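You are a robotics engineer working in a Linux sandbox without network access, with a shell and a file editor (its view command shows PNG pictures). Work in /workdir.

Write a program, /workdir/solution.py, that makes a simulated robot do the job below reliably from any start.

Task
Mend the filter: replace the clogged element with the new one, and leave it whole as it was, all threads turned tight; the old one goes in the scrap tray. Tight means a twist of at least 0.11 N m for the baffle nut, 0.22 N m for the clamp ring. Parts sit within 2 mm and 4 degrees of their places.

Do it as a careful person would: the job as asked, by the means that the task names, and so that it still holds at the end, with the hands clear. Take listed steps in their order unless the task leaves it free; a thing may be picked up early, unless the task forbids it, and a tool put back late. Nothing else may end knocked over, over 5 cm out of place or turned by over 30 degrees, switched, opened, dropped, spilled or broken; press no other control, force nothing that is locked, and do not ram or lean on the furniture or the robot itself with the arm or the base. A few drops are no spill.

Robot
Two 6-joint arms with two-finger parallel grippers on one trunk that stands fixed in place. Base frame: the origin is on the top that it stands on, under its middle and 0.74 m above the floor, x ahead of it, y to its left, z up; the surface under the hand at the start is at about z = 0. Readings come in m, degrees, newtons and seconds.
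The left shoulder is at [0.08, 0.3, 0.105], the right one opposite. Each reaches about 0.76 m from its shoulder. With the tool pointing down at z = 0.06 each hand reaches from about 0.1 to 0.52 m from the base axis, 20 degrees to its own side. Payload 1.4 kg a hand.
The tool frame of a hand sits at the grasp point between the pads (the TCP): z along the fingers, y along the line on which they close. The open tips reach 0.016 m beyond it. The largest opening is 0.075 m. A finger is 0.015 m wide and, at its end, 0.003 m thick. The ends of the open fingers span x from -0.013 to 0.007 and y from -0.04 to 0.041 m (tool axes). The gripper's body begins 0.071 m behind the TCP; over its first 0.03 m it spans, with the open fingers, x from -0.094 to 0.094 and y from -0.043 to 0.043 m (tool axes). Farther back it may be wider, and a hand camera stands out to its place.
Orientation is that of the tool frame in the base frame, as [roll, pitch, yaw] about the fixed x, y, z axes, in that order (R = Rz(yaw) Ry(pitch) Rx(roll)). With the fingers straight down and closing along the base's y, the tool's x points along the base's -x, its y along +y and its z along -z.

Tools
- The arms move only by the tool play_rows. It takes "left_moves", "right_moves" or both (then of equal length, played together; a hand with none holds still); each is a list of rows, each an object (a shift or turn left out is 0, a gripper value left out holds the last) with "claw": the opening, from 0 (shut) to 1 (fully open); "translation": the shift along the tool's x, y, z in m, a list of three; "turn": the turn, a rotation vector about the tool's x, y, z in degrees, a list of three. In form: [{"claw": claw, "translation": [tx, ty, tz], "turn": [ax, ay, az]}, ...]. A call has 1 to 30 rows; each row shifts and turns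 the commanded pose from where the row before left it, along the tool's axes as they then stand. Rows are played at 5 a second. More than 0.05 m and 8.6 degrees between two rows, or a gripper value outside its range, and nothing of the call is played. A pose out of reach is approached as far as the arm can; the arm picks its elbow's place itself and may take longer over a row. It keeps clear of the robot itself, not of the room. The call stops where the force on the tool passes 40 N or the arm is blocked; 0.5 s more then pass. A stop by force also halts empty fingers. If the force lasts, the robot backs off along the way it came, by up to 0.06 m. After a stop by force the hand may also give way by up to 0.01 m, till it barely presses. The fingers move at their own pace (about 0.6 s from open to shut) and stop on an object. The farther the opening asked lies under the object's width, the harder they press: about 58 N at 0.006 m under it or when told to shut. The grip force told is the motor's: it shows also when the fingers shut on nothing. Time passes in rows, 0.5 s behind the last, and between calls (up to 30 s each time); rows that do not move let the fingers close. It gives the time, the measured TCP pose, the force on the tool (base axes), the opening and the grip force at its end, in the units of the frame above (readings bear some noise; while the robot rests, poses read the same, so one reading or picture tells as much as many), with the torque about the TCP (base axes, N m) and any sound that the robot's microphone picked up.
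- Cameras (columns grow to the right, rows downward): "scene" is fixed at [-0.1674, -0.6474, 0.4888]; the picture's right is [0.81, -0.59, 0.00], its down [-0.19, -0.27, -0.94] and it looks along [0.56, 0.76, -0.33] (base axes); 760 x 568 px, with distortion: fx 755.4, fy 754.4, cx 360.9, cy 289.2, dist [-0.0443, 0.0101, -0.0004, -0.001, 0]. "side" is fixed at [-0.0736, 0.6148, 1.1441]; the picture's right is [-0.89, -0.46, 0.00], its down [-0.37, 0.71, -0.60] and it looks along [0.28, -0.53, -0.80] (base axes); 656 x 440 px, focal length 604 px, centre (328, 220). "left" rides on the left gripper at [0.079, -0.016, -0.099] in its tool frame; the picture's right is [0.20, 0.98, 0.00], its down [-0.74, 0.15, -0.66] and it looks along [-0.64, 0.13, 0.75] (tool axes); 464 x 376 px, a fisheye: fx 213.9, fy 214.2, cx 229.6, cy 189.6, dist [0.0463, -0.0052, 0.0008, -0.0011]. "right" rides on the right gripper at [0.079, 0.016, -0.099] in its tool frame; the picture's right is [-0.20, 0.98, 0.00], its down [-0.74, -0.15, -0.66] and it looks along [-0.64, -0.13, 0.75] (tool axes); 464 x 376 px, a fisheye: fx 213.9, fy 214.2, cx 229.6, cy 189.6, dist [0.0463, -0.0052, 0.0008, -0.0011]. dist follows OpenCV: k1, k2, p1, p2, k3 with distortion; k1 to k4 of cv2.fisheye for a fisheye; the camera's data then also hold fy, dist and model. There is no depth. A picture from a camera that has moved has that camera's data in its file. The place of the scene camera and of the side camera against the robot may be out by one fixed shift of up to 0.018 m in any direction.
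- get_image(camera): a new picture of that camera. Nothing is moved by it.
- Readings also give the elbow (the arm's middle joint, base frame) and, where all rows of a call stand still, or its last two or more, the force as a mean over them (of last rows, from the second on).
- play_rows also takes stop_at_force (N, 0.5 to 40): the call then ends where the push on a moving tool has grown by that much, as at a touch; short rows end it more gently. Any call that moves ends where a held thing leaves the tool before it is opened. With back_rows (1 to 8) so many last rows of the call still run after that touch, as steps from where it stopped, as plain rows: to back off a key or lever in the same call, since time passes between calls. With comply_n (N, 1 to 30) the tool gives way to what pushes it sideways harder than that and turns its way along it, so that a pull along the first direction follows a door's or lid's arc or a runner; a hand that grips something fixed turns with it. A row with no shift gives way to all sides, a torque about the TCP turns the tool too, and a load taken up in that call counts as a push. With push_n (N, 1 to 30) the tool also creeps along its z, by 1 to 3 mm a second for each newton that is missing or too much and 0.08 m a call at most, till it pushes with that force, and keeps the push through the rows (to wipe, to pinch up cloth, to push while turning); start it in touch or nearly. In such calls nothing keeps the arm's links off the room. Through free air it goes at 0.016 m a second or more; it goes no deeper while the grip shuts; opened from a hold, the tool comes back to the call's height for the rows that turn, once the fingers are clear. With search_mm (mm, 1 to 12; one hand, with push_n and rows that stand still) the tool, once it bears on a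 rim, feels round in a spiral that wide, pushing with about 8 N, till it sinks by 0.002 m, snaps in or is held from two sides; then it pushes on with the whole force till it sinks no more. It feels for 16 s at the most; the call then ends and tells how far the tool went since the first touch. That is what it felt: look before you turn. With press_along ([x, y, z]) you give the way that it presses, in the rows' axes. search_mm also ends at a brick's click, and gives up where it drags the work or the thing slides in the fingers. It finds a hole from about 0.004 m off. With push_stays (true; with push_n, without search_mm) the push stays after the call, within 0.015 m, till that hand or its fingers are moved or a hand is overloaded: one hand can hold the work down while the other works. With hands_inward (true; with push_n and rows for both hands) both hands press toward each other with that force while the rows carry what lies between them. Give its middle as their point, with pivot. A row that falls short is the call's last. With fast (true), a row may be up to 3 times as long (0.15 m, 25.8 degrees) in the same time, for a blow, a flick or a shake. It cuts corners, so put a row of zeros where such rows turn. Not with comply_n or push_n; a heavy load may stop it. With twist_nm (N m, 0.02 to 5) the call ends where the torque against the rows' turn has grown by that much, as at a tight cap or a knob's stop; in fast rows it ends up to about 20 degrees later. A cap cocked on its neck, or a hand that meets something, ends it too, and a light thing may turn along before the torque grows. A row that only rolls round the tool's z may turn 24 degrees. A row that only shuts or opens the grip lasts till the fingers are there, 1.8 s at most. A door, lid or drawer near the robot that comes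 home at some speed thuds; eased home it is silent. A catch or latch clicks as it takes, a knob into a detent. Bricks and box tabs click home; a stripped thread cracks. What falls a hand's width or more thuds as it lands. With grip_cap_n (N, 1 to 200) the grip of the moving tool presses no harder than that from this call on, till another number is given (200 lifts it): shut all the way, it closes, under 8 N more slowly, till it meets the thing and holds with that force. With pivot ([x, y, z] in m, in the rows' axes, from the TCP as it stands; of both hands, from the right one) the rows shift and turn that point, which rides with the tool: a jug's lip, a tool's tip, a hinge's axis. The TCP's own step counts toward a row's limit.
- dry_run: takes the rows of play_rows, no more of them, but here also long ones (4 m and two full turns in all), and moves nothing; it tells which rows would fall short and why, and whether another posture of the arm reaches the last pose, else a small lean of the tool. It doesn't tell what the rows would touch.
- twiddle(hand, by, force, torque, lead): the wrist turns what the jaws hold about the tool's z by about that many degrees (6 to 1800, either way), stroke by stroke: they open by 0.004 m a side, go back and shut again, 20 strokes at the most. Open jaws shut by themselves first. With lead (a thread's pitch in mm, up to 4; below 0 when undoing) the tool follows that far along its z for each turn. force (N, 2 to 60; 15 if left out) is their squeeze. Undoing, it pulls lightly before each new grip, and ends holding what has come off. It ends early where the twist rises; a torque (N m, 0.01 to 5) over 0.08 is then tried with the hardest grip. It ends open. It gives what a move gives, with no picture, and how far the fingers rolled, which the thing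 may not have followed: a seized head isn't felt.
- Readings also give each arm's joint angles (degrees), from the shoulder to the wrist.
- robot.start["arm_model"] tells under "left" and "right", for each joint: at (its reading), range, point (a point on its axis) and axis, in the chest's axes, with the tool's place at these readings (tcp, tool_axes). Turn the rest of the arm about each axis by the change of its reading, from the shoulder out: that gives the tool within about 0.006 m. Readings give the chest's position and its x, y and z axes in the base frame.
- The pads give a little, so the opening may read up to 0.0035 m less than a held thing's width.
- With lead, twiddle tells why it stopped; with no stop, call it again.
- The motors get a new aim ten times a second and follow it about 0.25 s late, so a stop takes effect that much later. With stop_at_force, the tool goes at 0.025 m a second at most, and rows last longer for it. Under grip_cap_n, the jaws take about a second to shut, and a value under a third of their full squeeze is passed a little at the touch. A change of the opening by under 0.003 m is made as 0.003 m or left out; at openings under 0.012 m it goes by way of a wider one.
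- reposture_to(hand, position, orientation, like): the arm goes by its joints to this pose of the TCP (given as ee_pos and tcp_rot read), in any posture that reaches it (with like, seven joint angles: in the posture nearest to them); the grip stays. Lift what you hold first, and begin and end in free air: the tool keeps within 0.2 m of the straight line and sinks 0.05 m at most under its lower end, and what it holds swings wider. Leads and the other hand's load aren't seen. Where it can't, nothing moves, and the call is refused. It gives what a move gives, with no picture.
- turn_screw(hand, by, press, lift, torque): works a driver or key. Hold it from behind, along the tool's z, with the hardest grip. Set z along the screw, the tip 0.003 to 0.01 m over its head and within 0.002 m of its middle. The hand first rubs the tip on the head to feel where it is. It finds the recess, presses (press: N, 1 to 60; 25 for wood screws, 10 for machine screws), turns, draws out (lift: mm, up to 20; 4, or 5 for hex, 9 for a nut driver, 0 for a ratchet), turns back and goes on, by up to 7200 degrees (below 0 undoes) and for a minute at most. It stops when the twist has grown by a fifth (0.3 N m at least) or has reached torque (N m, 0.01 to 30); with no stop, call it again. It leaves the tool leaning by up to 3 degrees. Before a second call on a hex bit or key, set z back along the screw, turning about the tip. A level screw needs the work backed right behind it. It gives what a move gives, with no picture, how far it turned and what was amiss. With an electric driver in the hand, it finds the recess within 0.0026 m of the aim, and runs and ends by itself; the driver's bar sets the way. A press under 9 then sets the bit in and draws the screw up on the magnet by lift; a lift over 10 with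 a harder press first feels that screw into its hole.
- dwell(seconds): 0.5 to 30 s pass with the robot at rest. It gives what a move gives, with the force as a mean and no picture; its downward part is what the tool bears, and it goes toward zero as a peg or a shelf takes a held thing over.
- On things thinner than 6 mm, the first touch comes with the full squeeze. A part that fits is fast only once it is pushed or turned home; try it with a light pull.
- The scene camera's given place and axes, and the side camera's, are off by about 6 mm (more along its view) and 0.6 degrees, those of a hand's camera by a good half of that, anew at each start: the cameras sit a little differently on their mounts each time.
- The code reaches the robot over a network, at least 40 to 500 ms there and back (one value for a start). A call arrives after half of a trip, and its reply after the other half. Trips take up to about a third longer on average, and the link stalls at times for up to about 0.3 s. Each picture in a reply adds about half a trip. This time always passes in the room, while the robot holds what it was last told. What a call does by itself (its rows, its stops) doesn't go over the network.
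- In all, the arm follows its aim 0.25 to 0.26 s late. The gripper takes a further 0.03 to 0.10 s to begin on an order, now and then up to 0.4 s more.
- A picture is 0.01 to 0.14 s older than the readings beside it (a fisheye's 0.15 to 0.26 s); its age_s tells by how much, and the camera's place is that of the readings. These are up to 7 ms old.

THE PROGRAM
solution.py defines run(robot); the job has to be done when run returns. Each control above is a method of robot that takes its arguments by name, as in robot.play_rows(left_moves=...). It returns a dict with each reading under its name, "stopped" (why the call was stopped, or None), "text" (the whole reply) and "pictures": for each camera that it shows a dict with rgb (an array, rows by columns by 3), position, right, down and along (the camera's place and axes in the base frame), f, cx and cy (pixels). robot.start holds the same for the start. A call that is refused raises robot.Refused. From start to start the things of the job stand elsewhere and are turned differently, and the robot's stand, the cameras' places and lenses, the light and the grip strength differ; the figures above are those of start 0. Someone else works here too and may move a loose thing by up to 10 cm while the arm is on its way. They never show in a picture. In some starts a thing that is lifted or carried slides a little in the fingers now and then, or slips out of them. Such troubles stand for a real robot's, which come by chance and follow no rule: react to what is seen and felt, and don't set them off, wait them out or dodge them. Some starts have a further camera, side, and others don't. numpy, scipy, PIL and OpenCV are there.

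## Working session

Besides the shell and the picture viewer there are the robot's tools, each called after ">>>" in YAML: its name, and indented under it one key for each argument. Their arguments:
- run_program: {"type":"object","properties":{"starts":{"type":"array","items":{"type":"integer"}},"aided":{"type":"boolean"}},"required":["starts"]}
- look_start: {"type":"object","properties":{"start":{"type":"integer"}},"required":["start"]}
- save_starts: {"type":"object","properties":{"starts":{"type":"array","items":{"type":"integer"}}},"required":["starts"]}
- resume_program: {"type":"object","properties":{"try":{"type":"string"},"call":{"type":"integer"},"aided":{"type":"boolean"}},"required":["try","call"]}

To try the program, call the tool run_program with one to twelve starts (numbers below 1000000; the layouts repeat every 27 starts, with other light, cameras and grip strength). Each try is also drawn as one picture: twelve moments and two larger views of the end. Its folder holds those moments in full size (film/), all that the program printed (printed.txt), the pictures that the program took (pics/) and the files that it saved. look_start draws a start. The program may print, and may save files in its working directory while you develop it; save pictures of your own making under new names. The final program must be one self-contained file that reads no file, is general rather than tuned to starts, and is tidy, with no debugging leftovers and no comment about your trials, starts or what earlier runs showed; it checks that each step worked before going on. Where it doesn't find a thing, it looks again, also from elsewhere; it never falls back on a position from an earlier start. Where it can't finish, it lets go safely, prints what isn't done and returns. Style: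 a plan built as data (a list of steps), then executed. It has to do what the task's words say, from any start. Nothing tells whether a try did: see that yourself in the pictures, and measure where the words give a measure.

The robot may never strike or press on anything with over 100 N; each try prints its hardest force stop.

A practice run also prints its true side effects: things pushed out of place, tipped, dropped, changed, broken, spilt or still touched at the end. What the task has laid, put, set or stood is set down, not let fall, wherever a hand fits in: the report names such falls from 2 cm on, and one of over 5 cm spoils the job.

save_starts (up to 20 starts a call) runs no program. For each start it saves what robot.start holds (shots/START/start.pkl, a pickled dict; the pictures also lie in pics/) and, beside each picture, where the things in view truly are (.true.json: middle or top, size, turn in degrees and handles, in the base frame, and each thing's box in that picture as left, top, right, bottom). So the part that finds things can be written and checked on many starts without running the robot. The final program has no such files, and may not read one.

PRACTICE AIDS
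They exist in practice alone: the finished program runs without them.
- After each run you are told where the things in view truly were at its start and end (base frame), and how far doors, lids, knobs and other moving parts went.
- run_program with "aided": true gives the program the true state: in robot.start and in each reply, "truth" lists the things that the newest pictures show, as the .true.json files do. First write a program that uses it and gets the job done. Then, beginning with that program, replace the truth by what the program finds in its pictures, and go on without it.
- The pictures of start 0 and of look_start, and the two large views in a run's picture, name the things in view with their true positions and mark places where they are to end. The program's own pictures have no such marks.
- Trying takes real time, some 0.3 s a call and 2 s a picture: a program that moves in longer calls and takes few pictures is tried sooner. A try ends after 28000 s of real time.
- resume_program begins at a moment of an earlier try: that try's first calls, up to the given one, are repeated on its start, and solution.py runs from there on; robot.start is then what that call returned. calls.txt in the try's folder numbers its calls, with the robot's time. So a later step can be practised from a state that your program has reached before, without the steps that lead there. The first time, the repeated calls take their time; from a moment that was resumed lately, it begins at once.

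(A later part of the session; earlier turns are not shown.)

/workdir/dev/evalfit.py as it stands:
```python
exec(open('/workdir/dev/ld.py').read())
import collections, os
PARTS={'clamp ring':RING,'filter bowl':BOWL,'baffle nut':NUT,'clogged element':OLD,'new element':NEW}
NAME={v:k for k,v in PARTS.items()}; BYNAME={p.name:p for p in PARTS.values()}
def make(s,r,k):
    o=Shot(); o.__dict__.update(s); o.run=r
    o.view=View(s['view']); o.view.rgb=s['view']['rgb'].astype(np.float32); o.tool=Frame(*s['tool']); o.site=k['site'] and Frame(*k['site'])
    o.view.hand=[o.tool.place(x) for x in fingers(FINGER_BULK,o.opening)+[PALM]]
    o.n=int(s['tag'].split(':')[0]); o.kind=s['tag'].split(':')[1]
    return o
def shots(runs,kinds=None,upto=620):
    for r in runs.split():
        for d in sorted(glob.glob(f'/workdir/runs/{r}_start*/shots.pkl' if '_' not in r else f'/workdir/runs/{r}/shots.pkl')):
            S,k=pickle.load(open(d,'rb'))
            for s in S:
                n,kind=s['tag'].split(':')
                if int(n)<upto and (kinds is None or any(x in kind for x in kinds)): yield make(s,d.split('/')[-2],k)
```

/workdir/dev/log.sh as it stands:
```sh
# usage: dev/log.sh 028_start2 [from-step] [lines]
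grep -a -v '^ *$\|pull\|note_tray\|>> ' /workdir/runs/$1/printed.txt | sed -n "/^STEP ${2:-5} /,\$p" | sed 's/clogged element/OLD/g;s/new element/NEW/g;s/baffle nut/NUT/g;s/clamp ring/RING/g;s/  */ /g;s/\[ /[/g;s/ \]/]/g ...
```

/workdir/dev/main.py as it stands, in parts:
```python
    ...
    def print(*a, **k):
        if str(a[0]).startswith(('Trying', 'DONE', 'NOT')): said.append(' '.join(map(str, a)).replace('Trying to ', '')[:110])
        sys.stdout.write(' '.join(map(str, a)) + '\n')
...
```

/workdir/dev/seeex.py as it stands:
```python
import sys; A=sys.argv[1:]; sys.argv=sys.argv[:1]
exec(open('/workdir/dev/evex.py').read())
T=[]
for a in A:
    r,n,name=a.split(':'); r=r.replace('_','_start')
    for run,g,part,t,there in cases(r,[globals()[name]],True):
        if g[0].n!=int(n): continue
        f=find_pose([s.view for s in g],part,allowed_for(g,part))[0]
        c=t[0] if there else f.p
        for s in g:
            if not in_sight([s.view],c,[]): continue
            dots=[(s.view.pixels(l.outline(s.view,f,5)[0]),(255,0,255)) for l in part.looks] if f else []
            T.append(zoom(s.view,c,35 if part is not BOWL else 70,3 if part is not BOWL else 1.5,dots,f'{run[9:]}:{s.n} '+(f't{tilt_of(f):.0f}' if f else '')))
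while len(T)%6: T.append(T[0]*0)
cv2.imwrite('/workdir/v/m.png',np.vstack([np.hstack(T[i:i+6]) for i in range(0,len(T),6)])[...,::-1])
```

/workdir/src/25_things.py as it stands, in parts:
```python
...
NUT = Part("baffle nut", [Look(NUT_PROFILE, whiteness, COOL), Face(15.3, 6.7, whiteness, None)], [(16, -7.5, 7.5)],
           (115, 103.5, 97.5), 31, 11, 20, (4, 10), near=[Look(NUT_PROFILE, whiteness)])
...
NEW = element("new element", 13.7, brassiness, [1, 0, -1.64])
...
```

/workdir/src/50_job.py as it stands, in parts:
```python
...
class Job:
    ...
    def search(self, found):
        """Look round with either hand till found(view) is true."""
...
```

>>> run_program:
  starts: [0,3,5,7,10,13,16,21]
  aided: true

```text
start 0: the program ran to its end; ended at 2211 s after 1296 calls; force stops 0; side effects: af old was dropped, not set down; picture: runs/031_start0/film.png
truly, at the start (base frame, m): new element middle [0.388, -0.193, 0.018], turned 177.0 degrees; filter bowl middle [0.26, -0.05, 0.098], turned -90.0 degrees; baffle nut middle [0.26, -0.05, 0.098], turned -90.0 degrees; clamp ring middle [0.26, -0.05, 0.057], turned -90.0 degrees; clogged element middle [0.26, -0.05, 0.072], turned -90.0 degrees; scrap top [0.177, 0.148, 0.004], turned -95.0 degrees; scrap tray middle [0.177, 0.148, 0.015], turned -95.0 degrees; filter leaflet middle [0.589, -0.05, 0.234], turned -90.0 degrees
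truly, at the end (base frame, m): new element middle [0.485, -0.096, 0.014], turned -90.0 degrees; filter bowl middle [0.126, -0.035, 0.047], turned -64.0 degrees; baffle nut middle [0.319, -0.362, 0.008], turned -82.0 degrees; clamp ring middle [0.126, -0.034, 0.01], turned -31.0 degrees; clogged element middle [0.175, 0.147, 0.022], turned -53.0 degrees; scrap top [0.177, 0.148, 0.004], turned -95.0 degrees; scrap tray middle [0.177, 0.148, 0.015], turned -95.0 degrees
                                                                                                                                                                                                                                                                                                                                                                                                                                                                                                                                                                                                                                                                                                                                                                                                                                                                                                                                                                                                                                                                                                                                                                                                                                                                                                                                                                                                                                                                                                                                                                                                                                                                                                                                                                                                                                                                                                                                                                                                   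                                                                                                                                                                                                                                                                                                                          >> put the new element on the stem: no hand can get at the new element. / put the new element on the stem: the new element is nowhere to be seen. / put the new element on the stem: the new element is nowhere to be seen. / NOT DONE put the new element on the stem

start 3: the program ran to its end; ended at 1468 s after 686 calls; force stops 0; side effects: none; picture: runs/031_start3/film.png
truly, at the start (base frame, m): new element middle [0.145, -0.058, 0.018], turned -115.0 degrees; filter bowl middle [0.26, 0.0, 0.098], turned -90.0 degrees; baffle nut middle [0.26, 0.0, 0.098], turned -90.0 degrees; clamp ring middle [0.26, 0.0, 0.057], turned -90.0 degrees; clogged element middle [0.26, 0.0, 0.072], turned -90.0 degrees; scrap top [0.185, 0.177, 0.004], turned -101.0 degrees; scrap tray middle [0.185, 0.177, 0.015], turned -101.0 degrees; filter leaflet middle [0.589, 0.0, 0.234], turned -90.0 degrees
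truly, at the end (base frame, m): 
                                                                                                                                                                                                                                                                                                                                                                                                                                                                                                                                                                                                                                                                                                                                                                                                                                                                                                                                                                                                                                                                                                                                                                                                                                                                                                                                                                                                                                                                                                                                                                                                                                                                                                                                                                                                                                                                                                                                                                                                                                                                                                                                                                                                                                                                                                                                  >>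 put the new element on the stem: the new element can't be brought to its place. / put the new element on the stem: the new element can't be brought to its place. / put the new element on the stem: the new element can't be brought to its place. / DONE 686

start 5: the program ran to its end; ended at 2558 s after 1376 calls; force stops 0; side effects: none; picture: runs/031_start5/film.png
truly, at the start (base frame, m): new element middle [0.302, -0.174, 0.018], turned -22.0 degrees; filter bowl middle [0.26, -0.05, 0.098], turned -90.0 degrees; baffle nut middle [0.26, -0.05, 0.098], turned -90.0 degrees; clamp ring middle [0.26, -0.05, 0.057], turned -90.0 degrees; clogged element middle [0.26, -0.05, 0.072], turned -90.0 degrees; scrap top [0.245, 0.244, 0.004], turned -74.0 degrees; scrap tray middle [0.245, 0.244, 0.015], turned -74.0 degrees; filter leaflet middle [0.589, -0.05, 0.234], turned -90.0 degrees
truly, at the end (base frame, m): new element middle [0.569, 0.058, 0.014], turned -134.0 degrees; filter bowl middle [0.123, -0.048, 0.047], turned -64.0 degrees; baffle nut middle [0.377, -0.346, 0.008], turned 148.0 degrees; clamp ring middle [0.123, -0.048, 0.01], turned -24.0 degrees; clogged element middle [0.243, 0.246, 0.018], turned 104.0 degrees; scrap top [0.242, 0.252, 0.004], turned -75.0 degrees; scrap tray middle [0.242, 0.252, 0.015], turned -75.0 degrees
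                                                                                                                                                                                                                                                                                                                                                                                                                                                                                                                                                                                                                                                                                                                                                                                                                                                                                                                                                                                                                                                                                                                                                                                                                                                                                                                                                                                                                                                                                                                                                                                                                                                                                                                                                                                                                                                                                                                                                                                                                                                                                                                                                                                                                                                                                                                          >>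 put the new element on the stem: the new element is nowhere to be seen. / put the new element on the stem: the new element is nowhere to be seen. / put the new element on the stem: the new element is nowhere to be seen. / NOT DONE put the new element on the stem

start 7: the program ran to its end; ended at 2674 s after 1384 calls; force stops 0; side effects: af old was dropped, not set down; picture: runs/031_start7/film.png
truly, at the start (base frame, m): new element middle [0.393, 0.047, 0.018], turned -101.0 degrees; filter bowl middle [0.26, 0.1, 0.098], turned -90.0 degrees; baffle nut middle [0.26, 0.1, 0.098], turned -90.0 degrees; clamp ring middle [0.26, 0.1, 0.057], turned -90.0 degrees; clogged element middle [0.26, 0.1, 0.072], turned -90.0 degrees; scrap top [0.265, 0.334, 0.004], turned -76.0 degrees; scrap tray middle [0.265, 0.334, 0.015], turned -76.0 degrees; filter leaflet middle [0.582, 0.102, 0.234], turned -89.0 degrees
truly, at the end (base frame, m): new element middle [0.568, -0.015, 0.014], turned 109.0 degrees; filter bowl middle [0.128, 0.058, 0.047], turned -119.0 degrees; baffle nut middle [0.365, 0.219, 0.008], turned -29.0 degrees; clamp ring middle [0.128, 0.057, 0.01], turned -84.0 degrees; clogged element middle [0.26, 0.34, 0.022], turned -35.0 degrees; scrap top [0.265, 0.334, 0.004], turned -76.0 degrees; scrap tray middle [0.265, 0.334, 0.015], turned -76.0 degrees
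                                                                                                                                                                                                                                                                                                                                                                                                                                                                                                                                                                                                                                                                                                                                                                                                                                                                                                                                                                                                                                                                                                                                                                                                                                                                                                                                                                                                                                                                                                                                                                                                                                                                                                                                                                                                                                                                                                                                                                                                                                                                                                                                                                                                                                                                                                                          >>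 put the new element on the stem: the new element is nowhere to be seen. / put the new element on the stem: the new element is nowhere to be seen. / put the new element on the stem: the new element is nowhere to be seen. / NOT DONE put the new element on the stem

start 10: the program ran to its end; ended at 2170 s after 1080 calls; force stops 0; side effects: af old was dropped, not set down; picture: runs/031_start10/film.png
truly, at the start (base frame, m): new element middle [0.306, -0.029, 0.018], turned 174.0 degrees; filter bowl middle [0.21, 0.0, 0.098], turned -90.0 degrees; baffle nut middle [0.21, 0.0, 0.098], turned -90.0 degrees; clamp ring middle [0.21, 0.0, 0.057], turned -90.0 degrees; clogged element middle [0.21, 0.0, 0.072], turned -90.0 degrees; scrap top [0.316, 0.154, 0.004], turned -70.0 degrees; scrap tray middle [0.316, 0.154, 0.015], turned -70.0 degrees; filter leaflet middle [0.539, 0.0, 0.234], turned -90.0 degrees
truly, at the end (base frame, m): new element middle [0.21, 0.001, 0.072], turned 139.0 degrees; filter bowl middle [0.308, -0.217, 0.047], turned -140.0 degrees; baffle nut middle [0.21, 0.0, 0.103], turned 2.0 degrees; clamp ring middle [0.307, -0.217, 0.01], turned -96.0 degrees; clogged element middle [0.36, 0.13, 0.018], turned -65.0 degrees; scrap top [0.322, 0.153, 0.004], turned -66.0 degrees; scrap tray middle [0.322, 0.153, 0.015], turned -66.0 degrees; filter leaflet middle [0.539, 0.0, 0.234], turned -90.0 degrees
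                                                                                                                                                                                                                                                                                                                                                                                                                                                                                                                                                                                                                                                                                                                                                                                                                                                                                                                                                                                                                                                                                                                                                                                                                                                                                                                                                                                                                                                                                                                                                                                                                                                                                                                                                                                                                                                                                                                                                                                                                                                                                                                                                                                                                                                                                                                                                                                                                >>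 start the baffle nut on its thread: the left arm finds no clear way back. / start the baffle nut on its thread: the left arm was held up (out of reach). / DONE 1080 / DONE 1080

start 13: the program ran to its end; ended at 1210 s after 607 calls; force stops 0; side effects: af old was dropped, not set down; picture: runs/031_start13/film.png
truly, at the start (base frame, m): new element middle [0.052, -0.063, 0.018], turned -100.0 degrees; filter bowl middle [0.16, 0.0, 0.098], turned -90.0 degrees; baffle nut middle [0.16, 0.0, 0.098], turned -90.0 degrees; clamp ring middle [0.16, 0.0, 0.057], turned -90.0 degrees; clogged element middle [0.16, 0.0, 0.072], turned -90.0 degrees; scrap top [0.26, 0.214, 0.004], turned -94.0 degrees; scrap tray middle [0.26, 0.214, 0.015], turned -94.0 degrees; filter leaflet middle [0.489, 0.0, 0.234], turned -90.0 degrees
truly, at the end (base frame, m): 
                                                                                                                                                                                                                                                                                                                                                                                                                                                                                                                                                                                                                                                                                                                                                                                                                                                                                                                                                                                                                                                                                                                                                                                                                                                                                                                                                                                                                                                                                                                                               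                                                                                                                                                                                                                                                                                                                                                                                                                                                                                                                                                                                                                                                                                                                                                                                                                                                                                                                                                                                                                              >> DONE 607 / DONE 607

start 16: the program ran to its end; ended at 3131 s after 1693 calls; force stops 0; side effects: af baffle is still touched; picture: runs/031_start16/film.png
truly, at the start (base frame, m): new element middle [0.172, 0.129, 0.018], turned 85.0 degrees; filter bowl middle [0.26, 0.05, 0.098], turned -90.0 degrees; baffle nut middle [0.26, 0.05, 0.098], turned -90.0 degrees; clamp ring middle [0.26, 0.05, 0.057], turned -90.0 degrees; clogged element middle [0.26, 0.05, 0.072], turned -90.0 degrees; scrap top [0.256, 0.331, 0.004], turned -101.0 degrees; scrap tray middle [0.256, 0.331, 0.015], turned -101.0 degrees; filter leaflet middle [0.589, 0.05, 0.234], turned -90.0 degrees
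truly, at the end (base frame, m): new element middle [0.172, 0.129, 0.018], turned 85.0 degrees; filter bowl middle [0.366, 0.201, 0.047], turned -60.0 degrees; baffle nut middle [0.052, 0.023, 0.016], turned -65.0 degrees; clamp ring middle [0.366, 0.201, 0.01], turned -21.0 degrees; clogged element middle [0.26, 0.05, 0.072], turned -90.0 degrees; scrap top [0.256, 0.331, 0.004], turned -101.0 degrees
                                                                                                                                                                                                                                                                                                                                                                                                                                                                                                                                                                                                                                                                                                                                                                                                                                                                                                                                                                                                                                                                                                                                                                                                                                                                                                                                                                                                                                                                                                                                                                                                                                                                                                                                                                                                                                                                                                                                                                                                                                                                        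                                                                                                                                                                                                                                                                                 >> set the baffle nut aside: the baffle nut is nowhere to be seen. / set the baffle nut aside: the baffle nut is nowhere to be seen. / set the baffle nut aside: the baffle nut is nowhere to be seen. / NOT DONE set the baffle nut aside

start 21: the program ran to its end; ended at 1079 s after 559 calls; force stops 0; side effects: af old was dropped, not set down; picture: runs/031_start21/film.png
truly, at the start (base frame, m): new element middle [0.207, -0.168, 0.018], turned 94.0 degrees; filter bowl middle [0.26, 0.0, 0.098], turned -90.0 degrees; baffle nut middle [0.26, 0.0, 0.098], turned -90.0 degrees; clamp ring middle [0.26, 0.0, 0.057], turned -90.0 degrees; clogged element middle [0.26, 0.0, 0.072], turned -90.0 degrees; scrap top [0.255, 0.262, 0.004], turned -74.0 degrees; scrap tray middle [0.255, 0.262, 0.015], turned -74.0 degrees; filter leaflet middle [0.589, 0.0, 0.234], turned -90.0 degrees
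truly, at the end (base frame, m): new element middle [0.26, 0.0, 0.072], turned -12.0 degrees; filter bowl middle [0.125, 0.011, 0.047], turned -111.0 degrees; baffle nut middle [0.26, 0.0, 0.103], turned 41.0 degrees; clamp ring middle [0.125, 0.01, 0.01], turned -103.0 degrees; clogged element middle [0.258, 0.263, 0.022], turned -12.0 degrees; scrap top [0.255, 0.262, 0.004], turned -74.0 degrees; scrap tray middle [0.255, 0.262, 0.015], turned -74.0 degrees; filter leaflet middle [0.589, 0.0, 0.234], turned -90.0 degrees
                                                                                                                                                                                                                                                                                                                                                                                                                                                                                                                                                                                                                                                                                                                                                                                                                                                                                                                                                                                                                                                                                                                                                                                                                                                                                                                                                                                                                                                                                                                                                                                                                                                                                                                                                                                                                                                                                                                                            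                                                                                                                                                                                                                                                                                                                                                                                                                                                                                                                                                                                                                                 >> DONE 559 / DONE 559
```

```bash
cd /workdir
for s in 0 5 7; do echo "== $s"; bash dev/log.sh 031_start$s 7 15 | cut -c1-150; done
```

```text
== 0
STEP 7 [327] t=661.7 cpu=37 put the NEW on the stem
 [333] approach NEW [374.3 -176.3 18.] . -> (right [374.3 -176.3 28.] tilt 155@16 .) for tilt 0 lean 25 w 28 q [18. 0. 118. 32. 87. 3.]
 [335] trace -> [374.3 -175.8 17.1] NEW err [-0.36 -0.87 -0.85] share 1.00
 [339] trace -> [374.8 -175.5 17.3] NEW err [0.12 -0.59 -0.68] share 1.00 nofix
 [342] !! None {'heard': 'thud'} o 0.075
 TEST DROP at [15.39 -12.91 147.74] share 0.76
!! test drop of the NEW.
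 [359] examine -> False [269. -39.] NEW None true [476.63 -83.1 14.] true tilt 90 share 1.71
 [464] examine -> True [390. 651.] NEW [473.9 -84.6 14.7] tilt 70@-11 err [-2.68 -1.53 0.7] true tilt 90 share 1.72
 [464] approach NEW [473.9 -84.6 14.7] tilt 70@-11 . -> None for tilt 0
 [464] approach NEW [473.9 -84.6 14.7] tilt 70@-11 . -> None for tilt 10
 [464] approach NEW [473.9 -84.6 14.7] tilt 70@-11 . -> None for tilt 20
 [464] approach NEW [473.9 -84.6 14.7] tilt 70@-11 . -> None for tilt 90
 [464] approach NEW [473.9 -84.6 14.7] tilt 70@-11 . -> None for tilt 102
!! no hand can get at the NEW.
== 5
STEP 7 [379] t=811.4 cpu=34 put the NEW on the stem
 [385] approach NEW [288. -178.8 18.1] . -> (right [288. -178.8 28.1] tilt 165@22 .) for tilt 0 lean 15 w 28 q [28. -5. 122. 45. 91. 5.]
 [387] trace -> [287.4 -178.8 18.6] NEW err [0.1 -1.87 0.59] share 1.00
 [391] trace -> [287. -178.9 18.6] NEW err [-0.25 -1.96 0.62] share 0.99
 TEST DROP at [-0.53 -0.7 137.83] share 0.89
!! test drop of the NEW.
 [413] examine -> False [257. -50.] NEW None true [577.08 25.89 14.] true tilt 90 share 0.00
 [558] examine -> False [89. 80.] NEW None true [577.08 25.89 14.] true tilt 90 share 0.92
 [571] examine -> False [269. 199.] NEW None true [577.08 25.89 14.] true tilt 90 share 0.30 nofix
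 [584] examine -> False [100. 202.] NEW None true [577.08 25.89 14.] true tilt 90 share 0.30
 [598] examine -> False [436. 629.] NEW None true [577.08 25.89 14.] true tilt 90 share 0.30 nofix
!! the NEW is nowhere to be seen.
 [614] examine -> False [357. 561.] NEW None true [577.08 25.89 14.] true tilt 90 share 0.30 nofix
 [763] examine -> False [432. 628.] NEW None true [577.08 25.89 14.] true tilt 90 share 0.30 nofix
 [776] examine -> False [251. 226.] NEW None true [577.08 25.89 14.] true tilt 90 share 0.00 nofix
== 7
STEP 7 [306] t=686.6 cpu=34 put the NEW on the stem
 [310] approach NEW [387.9 67.6 18.1] . -> (left [387.9 67.6 28.1] tilt 155@4 .) for tilt 0 lean 25 w 28 q [39. 23. 90. 48. 104. 43.]
 [312] trace -> [387.6 67.9 18.7] NEW err [0.2 0.09 0.69] share 1.00
 [315] trace -> [386.8 67.5 19.4] NEW err [-0.58 -0.24 1.41] share 1.00
 [323] !! None {'heard': 'thud'} o 0.0749
 TEST DROP at [27.85 -10.78 159.66] share 0.72
!! test drop of the NEW.
 [339] examine -> False [282. 110.] NEW None true [562.42 5.77 14.] true tilt 90 share 0.30
 [490] examine -> False [55. 183.] NEW None true [562.42 5.77 14.] true tilt 90 share 0.30
 [511] examine -> False [58. -32.] NEW None true [562.42 5.77 14.] true tilt 90 share 0.30 nofix
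 [524] examine -> False [70. -166.] NEW None true [562.42 5.77 14.] true tilt 90 share 0.30 nofix
 [538] examine -> False [370. -572.] NEW None true [562.42 5.77 14.] true tilt 90 share 0.30 nofix
 [550] examine -> False [359. -642.] NEW None true [562.42 5.77 14.] true tilt 90 share 0.30 nofix
!! the NEW is nowhere to be seen.
 [565] examine -> False [296. -564.] NEW None true [562.42 5.77 14.] true tilt 90 share 0.30 nofix
```

```bash
cd /workdir; cat > /tmp/s.py <<'E'
import glob,re,collections
D=collections.defaultdict(list)
for f in sorted(glob.glob('/workdir/runs/02[3-9]_*/printed.txt')+glob.glob('/workdir/runs/03*/printed.txt')):
    part=None; seen=set()
    for l in open(f,errors='ignore'):
        m=re.search(r'approach (\w+)',l)
        if m: part=m[1] if 'tilt 9' not in l.split('->')[0] and ' tilt' not in l.split('->')[0] else None; fresh=True
        if 'undo the baffle' in l: part='baffle'; fresh=True
        m=re.search(r'refit.*true \[([^\]]*)\]',l)
        if m and part and fresh:
            z=float(m[1].split()[2])-{'bowl':2,'baffle':10.5}.get(part,10); D[part].append((round(z),f.split('/')[-2])); fresh=False
for p,v in D.items(): print(p,len(v),[(z,r.replace('_start',':')) for z,r in sorted(v)[::-1][:9]])
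E
python3 /tmp/s.py; for r in 023_start1 026_start15 027_start15 028_start2; do grep -a "left the tool" runs/$r/log.txt | cut -c1-330; done
```

```text
bowl 86 [(27, '030:100'), (13, '031:7'), (5, '030:106'), (5, '024:25'), (4, '024:5'), (3, '030:103'), (2, '031:5'), (2, '028:22'), (2, '028:1')]
baffle 78 [(4, '031:7'), (4, '031:21'), (3, '031:3'), (3, '024:5'), (2, '031:10'), (2, '030:107'), (2, '027:39'), (2, '027:39'), (2, '027:38')]
clogged 69 [(15, '028:2'), (15, '028:2'), (14, '028:2'), (7, '026:0'), (5, '026:16'), (5, '024:6'), (3, '030:107'), (3, '028:6'), (3, '027:48')]
new 44 [(4, '026:15'), (4, '024:9'), (3, '030:107'), (3, '024:1'), (2, '030:103'), (2, '028:6'), (2, '027:47'), (2, '026:19'), (2, '026:12')]
284 t=574.5 r go<_dropping_go n=26 p=[0.1657, -0.1105, 0.1338] o=0.0004 g=0.1 f=[0.1, -0.9, -0.5] tq=[0.04, 0.01, 0.02] stopped in row 8 (right hand): the held thing left the tool; the commanded pose is now the measured one 
313 t=616.9 r go<_dropping_go n=25 p=[0.1702, -0.1097, 0.1017] o=0.0103 g=0.0 f=[-0.1, 0.2, -0.2] tq=[0.05, -0.02, -0.03] stopped in row 5 (right hand): the held thing left the tool; the commanded pose is now the measured one 
263 t=540.1 l line<lift n=13 p=[0.2618, 0.0005, 0.1242] o=0.0036 g=0.1 f=[-0.9, 1.0, -0.4] tq=[-0.01, 0.0, 0.02] stopped in row 9 (left hand): the held thing left the tool; the commanded pose is now the measured one 
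398 t=770.2 r go<_dropping_go n=7 p=[0.2885, -0.3853, 0.071] o=0.0 g=8.2 f=[0.2, 0.0, 0.5] tq=[-0.01, -0.03, -0.01] stopped in row 7 (right hand): the held thing left the tool; the commanded pose is now the measured one 
1088 t=1756.2 r go<_dropping_go n=7 p=[0.2923, -0.387, 0.073] o=0.0189 g=0.0 f=[0.8, -0.7, -1.5] tq=[-0.03, -0.01, 0.0] stopped in row 6 (right hand): the held thing left the tool; the commanded pose is now the measured one grep: runs/023_start1/log.txt: No such file or directory
```

```bash
cd /workdir; echo == 3; bash dev/log.sh 031_start3 7 40 | grep -v trace | cut -c1-140 | head -22; echo == 16;  bash dev/log.sh 031_start16 5 22 | cut -c1-140
```

```text
== 3
STEP 7 [381] t=759.8 cpu=44 put the NEW on the stem
 [388] approach NEW [133.7 -43. 18.4] . -> (right [133.7 -43. 28.4] tilt 165@72 .) for tilt 0 lean 15 w 28 q [72. -7. 124. 46. 88. 1.]
 [399] !! None {'heard': 'thud'} o 0.0749
 TEST DROP at [-90.73 -40.49 153.71] share 0.54
!! test drop of the NEW.
 [428] examine -> True [159. -25.] NEW [107.5 -40.6 14.] tilt 90@2 err [-1.82 -0.59 0.03] true tilt 90 share 2.29
 [436] approach NEW [107.5 -40.6 14.] tilt 90@2 . -> (left [101.8 -40.8 22.2] tilt 145@2 .) for tilt 10 lean -45 w 28 q [90. 21. 97. 65. 123
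!! the NEW can't be brought to its place.
 [449] put_down left -> None 
 [467] examine -> True [97. -41.] NEW [107.5 -35.5 13.8] tilt 90@-178 err [-0.86 -0.44 -0.19] true tilt 90 share 2.30
 [474] approach NEW [107.5 -35.5 13.8] tilt 90@-178 . -> (left [96.5 -35.9 22.5] tilt 150@2 .) for tilt 10 lean -50 w 28 q [88. 18. 98. 64. 
!! the NEW can't be brought to its place.
 [490] put_down left -> None 
 [507] examine -> True [92. -37.] NEW [106.5 -34.4 13.] tilt 90@-178 err [-0.83 -0.32 -1.03] true tilt 90 share 2.26
 [515] approach NEW [106.5 -34.4 13.] tilt 90@-178 . -> (left [95.5 -34.7 21.6] tilt 150@2 .) for tilt 10 lean -50 w 28 q [88. 18. 98. 64. 1
!! the NEW can't be brought to its place.
 [532] put_down left -> None 
 [550] examine -> True [91. -34.] NEW [105.2 -30.8 13.9] tilt 90@-178 err [-1.2 -0.75 -0.06] true tilt 90 share 2.30
 [550] approach NEW [105.2 -30.8 13.9] tilt 90@-178 . -> None for tilt 10
 [555] approach NEW [105.2 -30.8 13.9] tilt 90@-178 . -> (right [109.4 -30.6 23.] tilt 155@-178 .) for tilt 20 lean -45 w 28 q [71. 3. 116. 
 [568] carry right goal[300. -360. 22.] tilt 20 -> -90 
 [570] refit right -> . hold [0.2 0. 8.6] lean -44.1 share 1.00 true [1.2 -2.5 12.8] tilt 159
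== 16
STEP 5 [246] t=501.0 cpu=11 set the NUT aside
 TEST DROP at [-68.49 -43.46 130.02] share 0.29
!! test drop of the NUT.
 [283] examine -> False [176. 10.] NUT None true [36.83 14.73 16.] true tilt 82 share 0.00
 [322] examine -> False [23. -33.] NUT None true [36.83 14.73 16.] true tilt 82 share 0.30
 [353] examine -> False [29. 24.] NUT None true [36.83 14.73 16.] true tilt 82 share 0.30
 [450] examine -> False [-0. 730.] NUT None true [36.83 14.73 16.] true tilt 82 share 0.30 nofix
 [517] examine -> False [197. 62.] NUT None true [36.83 14.73 16.] true tilt 82 share 0.30
 [542] examine -> False [282. 10.] NUT None true [36.83 14.73 16.] true tilt 82 share 0.30
 [556] examine -> False [201. 113.] NUT None true [36.83 14.73 16.] true tilt 83 share 0.30
 [582] examine -> False [268. 118.] NUT None true [36.83 14.73 16.] true tilt 83 share 0.30
 [624] examine -> False [94. 752.] NUT None true [36.83 14.73 16.] true tilt 83 share 0.30 nofix
!! the NUT is nowhere to be seen.
 [639] examine -> False [1. 654.] NUT None true [36.83 14.73 16.] true tilt 83 share 0.00 nofix
 [655] examine -> False [31. 12.] NUT None true [36.83 14.73 16.] true tilt 83 share 0.30
 [702] examine -> False [205. -16.] NUT None true [36.83 14.73 16.] true tilt 83 share 0.99
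 [795] examine -> False [-0. 735.] NUT None true [36.83 14.73 16.] true tilt 83 share 0.00 nofix
 [848] examine -> False [95. 752.] NUT None true [36.83 14.73 16.] true tilt 83 share 0.30 nofix
 [863] examine -> False [195. 114.] NUT None true [36.78 15.73 16.] true tilt 83 share 0.30
 [889] examine -> False [271. 125.] NUT None true [36.78 15.73 16.] true tilt 83 share 0.30
 [913] examine -> False [196. 56.] NUT None true [36.78 15.73 16.] true tilt 83 share 0.30
 [942] examine -> False [17. -37.] NUT None true [36.78 15.73 16.] true tilt 83 share 1.14
```

```bash
cd /workdir && wc -l src/*.py dev/main.py dev/dbg.py && cat src/10_geom.py src/15_parts.py
```

```text
    63 src/10_geom.py
    44 src/15_parts.py
   236 src/20_view.py
   301 src/25_things.py
   324 src/30_arm.py
   194 src/40_bench.py
   690 src/50_job.py
    46 src/60_plan.py
   113 dev/main.py
    49 dev/dbg.py
  2060 total
from itertools import combinations, islice, product, takewhile

import cv2
import numpy as np
from scipy.ndimage import gaussian_filter1d, map_coordinates
from scipy.optimize import least_squares
from scipy.spatial import ConvexHull
from scipy.spatial.transform import Rotation

MM = 0.001
UP = np.array([0.0, 0.0, 1.0])
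TOOL_DOWN = np.diag([-1.0, 1.0, -1.0])


def turn(vector):
    """Rotation matrix of a rotation vector in degrees."""
    return cv2.Rodrigues(np.radians(np.asarray(vector, float)))[0]


def turn_of(matrix):
    return Rotation.from_matrix(matrix).as_rotvec(degrees=True)


def about_z(degrees):
    return turn([0, 0, degrees])


def norm(vector):
    return float(np.linalg.norm(vector))


def unit(vectors):
    return vectors / (np.linalg.norm(vectors, axis=-1, keepdims=True) + 1e-12)


def bearing(vector):
    return float(np.degrees(np.arctan2(vector[1], vector[0])))


def tilt_of(frame):
    return float(np.degrees(np.arccos(np.clip(frame.R[2, 2], -1, 1))))


def wrap(degrees):
    return (degrees + 180) % 360 - 180


def lathe(profile, count=48):
    """Points on a solid of revolution about z, from (radius, height) pairs."""
    a = np.linspace(0, 2 * np.pi, count, endpoint=False)
    return np.vstack([np.c_[r * np.cos(a), r * np.sin(a), np.full(count, z)] for r, z in profile])


def box(xs, ys, zs):
    return np.array([[x, y, z] for x in xs for y in ys for z in zs], float)


def jacobian(function, x, step):
    """Value and forward-difference derivative of a function."""
    value = function(x)
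    return value, np.stack([(function(x + step * e) - value) / step for e in np.eye(len(x))], -1)


WOOD = np.array([205, 170, 125], np.float32)
PLATE = box([-50, 50], [-75, 75], [0, 3]) * MM
HEAD_SOLIDS = [box([-33, 33], [-31, 31], [3, 45]) * MM, box([-11, 11], [-64, 64], [12, 34]) * MM,
               lathe([(30, 45), (30, 72), (23, 130), (5, 147)], 16) * MM]
FINGER = np.vstack([box([-5.6, 5.9], [0.2, 2.9], [16]), box([-38.2, 7.1], [0.2, 9.1], [-24])]) * MM
FINGER_BULK = np.vstack([FINGER, box([-92, 9], [0, 26], [-71]) * MM])
PALM = box([-94, 12], [-66, 66], [-71, -101]) * MM
OPEN = 0.075
UPRIGHT = 12


def fingers(shape, opening):
    return [(shape + [0, opening / 2, 0]) * [1, side, 1] for side in (-1, 1)]


class Frame:
    """A place and a turn."""

    def __init__(self, p, R=np.eye(3)):
        self.p, self.R = np.array(p, float), np.array(R, float)

    def place(self, points):
        return np.asarray(points) @ self.R.T + self.p

    def local(self, points):
        return (np.asarray(points) - self.p) @ self.R

    def __matmul__(self, other):
        return Frame(self.place(other.p), self.R @ other.R)

    def inverse(self):
        return Frame(-self.p @ self.R, self.R.T)

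    def shifted(self, shift):
        return Frame(self.p + shift, self.R)

    def turned(self, vector, pivot=None):
        pivot, R = self.p if pivot is None else pivot, turn(vector)
        return Frame(pivot + R @ (self.p - pivot), R @ self.R)

    def toward(self, other, share):
        return Frame(self.p + share * (other.p - self.p), turn(share * turn_of(other.R @ self.R.T)) @ self.R)
```

```bash
cd /workdir && cat src/20_view.py
```

```text
class View:
    """A hand camera's picture with its lens, its place (t, R), and the solids of the hand and its load that block it."""

    def __init__(self, picture):
        self.rgb = np.asarray(picture["rgb"], np.float32)
        self.focal = np.array([picture["f"], picture.get("fy", picture["f"])])
        self.centre = np.array([picture["cx"], picture["cy"]])
        self.k = np.asarray(picture["dist"], float)
        self.t = np.array(picture["position"], float)
        axes = np.array([picture["right"], picture["down"], picture["along"]]).T
        self.R = Rotation.from_matrix(axes).as_matrix()
        height, width = self.rgb.shape[:2]
        rows, columns = np.mgrid[:height, :width]
        self.lit = np.hypot(columns - self.centre[0], rows - self.centre[1]) < 0.51 * width
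        self.rgb *= WOOD / self.wood_colour()
        self.hand, self.load, self.images = [], [], {}

    def stand(self, frame):
        move = frame @ Frame(self.t, self.R).inverse()
        self.hand, self.load = ([move.place(solid) for solid in solids] for solids in (self.hand, self.load))
        self.t, self.R = frame.p, frame.R

    def wood_colour(self):
        """The bench fills most of the upper picture: its colour sets balance and exposure."""
        half = self.rgb.shape[0] // 2
        pixels = self.rgb[:half:3, ::3][self.lit[:half:3, ::3]]
        warmth = (pixels[:, 0] - pixels[:, 2]) / (pixels.sum(1) + 1)
        bench = (warmth > 0.04) & (warmth < 0.3) & (pixels[:, 1] > 0.65 * pixels[:, 0]) & (pixels[:, 1] > 50)
        return np.median(pixels[bench], 0) if bench.sum() > 200 else WOOD

    def likeness(self, measure):
        if measure not in self.images:
            self.images[measure] = measure(cv2.GaussianBlur(self.rgb, (0, 0), 0.8)).astype(np.float32) * self.lit
        return self.images[measure]

    def bend(self, angle):
        a = angle * angle
        return 1 + a * (self.k[0] + a * (self.k[1] + a * (self.k[2] + a * self.k[3])))

    def lens(self, local):
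        radius = np.hypot(local[..., 0], local[..., 1]) + 1e-12
        angle = np.arctan2(radius, local[..., 2])
        return local[..., :2] * (angle * self.bend(angle) / radius)[..., None] * self.focal + self.centre

    def pixels(self, points):
        return self.lens((np.asarray(points) - self.t) @ self.R)

    def rays(self, pixels):
        flat = (np.asarray(pixels, float) - self.centre) / self.focal
        bent = np.linalg.norm(flat, axis=-1) + 1e-12
        angle = bent
        for _ in range(6):
            angle = bent / self.bend(angle)
        local = np.concatenate([flat * (np.sin(angle) / bent)[..., None], np.cos(angle)[..., None]], -1)
        return local @ self.R.T

    def on_level(self, pixels, z):
        """Where the pixels' rays meet the level z."""
        rays = self.rays(pixels)
        return self.t + rays * ((z - self.t[2]) / np.minimum(rays[..., 2], -1e-3))[..., None]

    def sample(self, image, pixels):
        at = [pixels[..., 1], pixels[..., 0]]
        if image.ndim == 2:
            return map_coordinates(image, at, order=1)
        return np.stack([map_coordinates(image[..., c], at, order=1) for c in range(3)], -1)

    def shows(self, pixels):
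        return self.sample(self.lit.astype(np.float32), pixels) > 0.99

    def facing(self, points):
        """A flat projection about the points' middle, in which straight lines stay straight."""
        along = unit(points.mean(0) - self.t)
        right = unit(np.cross(self.R[:, 1], along))
        frame = np.c_[right, np.cross(along, right), along]

        def project(p):
            local = (p - self.t) @ frame
            return local[..., :2] / np.maximum(local[..., 2:], 1e-4)
        return project

    def outline(self, points, spacing=2.5):
        """Points along the silhouette of a convex solid, and the outward normals in the picture."""
        corners = points[ConvexHull(self.facing(points)(points)).vertices]
        loop = np.vstack([corners, corners[:1]])
        run = np.r_[0, np.cumsum(np.linalg.norm(np.diff(self.pixels(loop), axis=0), axis=1))]
        count = max(12, int(run[-1] / spacing))
        marks = (np.arange(count) + 0.5) * run[-1] / count
        at, ahead, behind = (np.stack([np.interp(marks + s, run, loop[:, c], period=run[-1]) for c in range(3)], 1)
                             for s in (0, 1, -1))
        tangent = unit(self.pixels(ahead) - self.pixels(behind))
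        return at, np.c_[tangent[:, 1], -tangent[:, 0]]

    def covered(self, points, solids, margin=0.0):
        """Which points lie within the silhouette of one of these convex solids (margin in radians)."""
        hidden = np.zeros(len(points), bool)
        for solid in solids:
            project = self.facing(solid)
            sides = ConvexHull(project(solid)).equations
            hidden |= (project(points) @ sides[:, :2].T + sides[:, 2]).max(1) < margin
        return hidden

    def edges(self, signal, pixels, normals, reach):
        """Along each normal, the steepest fall of a signal or change of colour, and the colours on both sides."""
        steps = np.arange(-reach - 4, reach + 4.1, 0.5)
        lines = pixels[:, None] + steps[:, None] * normals[:, None]
        across = np.c_[-normals[:, 1], normals[:, 0]][:, None]
        profile = sum(self.sample(signal, lines + s * across) for s in (-0.8, 0, 0.8)) / 3
        slope = gaussian_filter1d(profile, 1.8, axis=1, order=1)
        fall = -slope if signal.ndim == 2 else np.linalg.norm(slope, axis=-1)
        best = (fall * np.exp(-0.5 * (steps / (1.2 * reach)) ** 2))[:, 8:-8].argmax(1) + 8
        row = np.arange(len(best))
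        for _ in range(2):
            best = np.clip(best + np.argmax([fall[row, best + d] for d in (-1, 0, 1)], 0) - 1, 6, len(steps) - 7)
        before, peak, after = (fall[row, best + d] for d in (-1, 0, 1))
        offset = steps[best] + 0.25 * np.clip((after - before) / np.maximum(2 * peak - before - after, 1e-6), -2, 2)
        found = pixels + offset[:, None] * normals
        inner, outer = (self.sample(self.rgb, found + s * normals) for s in (-2.5, 2.5))
        sound = (peak > 0) & (peak >= before) & (peak >= after) & self.shows(found + 3 * normals) & self.shows(found - 3 * normals)
        return found, inner, outer, sound


def warmth(rgb):
    return (rgb[..., 0] - rgb[..., 2]) / (rgb.sum(-1) + 15)


def is_wood(rgb):
    return (warmth(rgb) > 0.08) & (warmth(rgb) < 0.29) & (rgb[..., 1] > 0.66 * rgb[..., 0]) & (rgb[..., 0] > 60)


def is_blue(rgb):
    return (warmth(rgb) < -0.2) & (rgb[..., 2] > 1.3 * rgb[..., 1]) & (rgb[..., 2] > 45)


def align(residual, start, spread, scale=0.6, rounds=6):
    """Robust fit of pixel residuals under a prior about zero: the result and its information matrix."""
    x = np.array(start, float)
    prior = np.diag(1 / np.square(spread))
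    for _ in range(rounds):
        error, slope = jacobian(residual, x, 1e-2)
        weight = 1 / (1 + (error / scale) ** 2) / max(scale, 0.6) ** 2
        information = slope.T @ (slope * weight[:, None])
        x -= np.linalg.solve(information + prior, slope.T @ (weight * error) + prior @ x)
    return x, information, residual(x)


def fit_camera(view, seek, reaches, spread):
    """Move the camera till known edges fit the picture: (its frame, the fit's information) or None.

    seek(reach) gives the edges as points, their normals in the picture and the pixels where they were found.
    The six unknowns are a shift in mm and a turn in quarter degrees.
    """
    start, x = Frame(view.t, view.R), np.zeros(6)
    try:
        for reach in reaches:
            points, normals, found = seek(reach)
            if len(points) < 30:
                return None

            def residual(x):
                return ((view.lens(nudged(start, x).local(points)) - found) * normals).sum(1)

            x, information, error = align(residual, x, spread, max(0.4, reach / 5))
            view.stand(nudged(start, x))
    finally:
        view.stand(start)
    return (nudged(start, x), information) if (np.abs(error) < 0.8).sum() > max(30, 0.7 * len(error)) else None


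def nudged(frame, x):
    return Frame(frame.p + x[:3] * MM, turn(x[3:] / 4) @ frame.R)


def gap(measured, expected):
    """The nudge that takes one frame to the other."""
    return np.r_[(measured.p - expected.p) / MM, 4 * turn_of(measured.R @ expected.R.T)]


def fit_plate(view, site, reaches):
    plate = site.place(PLATE)
    blockers = view.hand + view.load + [site.place(solid) for solid in HEAD_SOLIDS]
    signal = view.rgb[..., 2] - view.rgb[..., 0]

    def seek(reach):
        points, normals = view.outline(plate)
        found, inner, outer, good = view.edges(signal, view.pixels(points), normals, reach)
        good &= is_wood(outer) & (warmth(inner) < 0.06) & ~is_blue(inner) & ~view.covered(points, blockers, 0.015)
        return points[good], normals[good], found[good]

    return fit_camera(view, seek, reaches, [25] * 6)


def fit_fingers(view, opening):
    """The camera's frame in the tool's, from the finger tips against the bench. The view stands in the tool's frame."""
    def tips(spacing):
        points, normals = (np.vstack(x) for x in zip(*(view.outline(f, spacing) for f in fingers(FINGER, opening))))
        return points[points[:, 2] > -8 * MM], normals[points[:, 2] > -8 * MM]

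    def seek(reach):
        points, normals = tips(1.2)
        found, inner, outer, good = view.edges(-view.rgb[..., 0], view.pixels(points), normals, reach)
        good &= is_wood(outer) & (inner[:, 0] < 0.75 * outer[:, 0])
        return points[good], normals[good], found[good]

    points, normals = tips(2.0)
    shifts = box(*[np.arange(-15, 15.1, 1.5)] * 3) * MM
    pixels = view.lens((points - view.t - shifts[:, None]) @ view.R)
    bench = np.clip(cv2.GaussianBlur(view.rgb[..., 0] - 0.5 * view.rgb[..., 2], (0, 0), 0.8), 20, 90)
    contrast = (view.sample(bench, pixels + 2 * normals) - view.sample(bench, pixels - 2 * normals)).mean(1)
    view.t = view.t + shifts[contrast.argmax()]
    return fit_camera(view, seek, (3, 2), [10, 10, 10, 0.3, 0.3, 0.3])


def search_plate(view, near, yaws):
    """The frame of the grey rectangle on the bench round a point, or None."""
    edge = np.vstack([box([-50, 50], np.linspace(-70, 70, 15), [0]), box(np.linspace(-45, 45, 10), [-75, 75], [0])]) * MM
    outward = np.where(np.abs(edge) > [49 * MM, 74 * MM, 1], np.sign(edge), 0) * 5 * MM
    shifts = box(*[np.arange(-24, 24.1, 3)] * 2, [0]) * MM + [near[0], near[1], 3 * MM]
    wood, grey = (cv2.GaussianBlur(mask.astype(np.float32), (0, 0), 1.2) for mask in
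                  (is_wood(view.rgb) & view.lit, (warmth(view.rgb) < 0.06) & ~is_blue(view.rgb) & view.lit))
    best = 0.0, None
    for yaw in yaws:
        outer, inner = (view.pixels((edge + s * outward) @ about_z(yaw).T + shifts[:, None]) for s in (1, -1))
        score = (view.sample(wood, outer) * view.sample(grey, inner)).mean(1)
        if score.max() > best[0]:
            best = score.max(), Frame(shifts[score.argmax()] * [1, 1, 0], about_z(yaw))
    return best[1] if best[0] > 0.4 else None


def blobs(mask, least):
    """The pixels of each connected patch, largest first."""
    count, labels, stats, _ = cv2.connectedComponentsWithStats(mask.astype(np.uint8))
    order = sorted(range(1, count), key=lambda k: -stats[k, cv2.CC_STAT_AREA])
    return [np.argwhere(labels == k)[:, ::-1].astype(float) for k in order if stats[k, cv2.CC_STAT_AREA] >= least]
```

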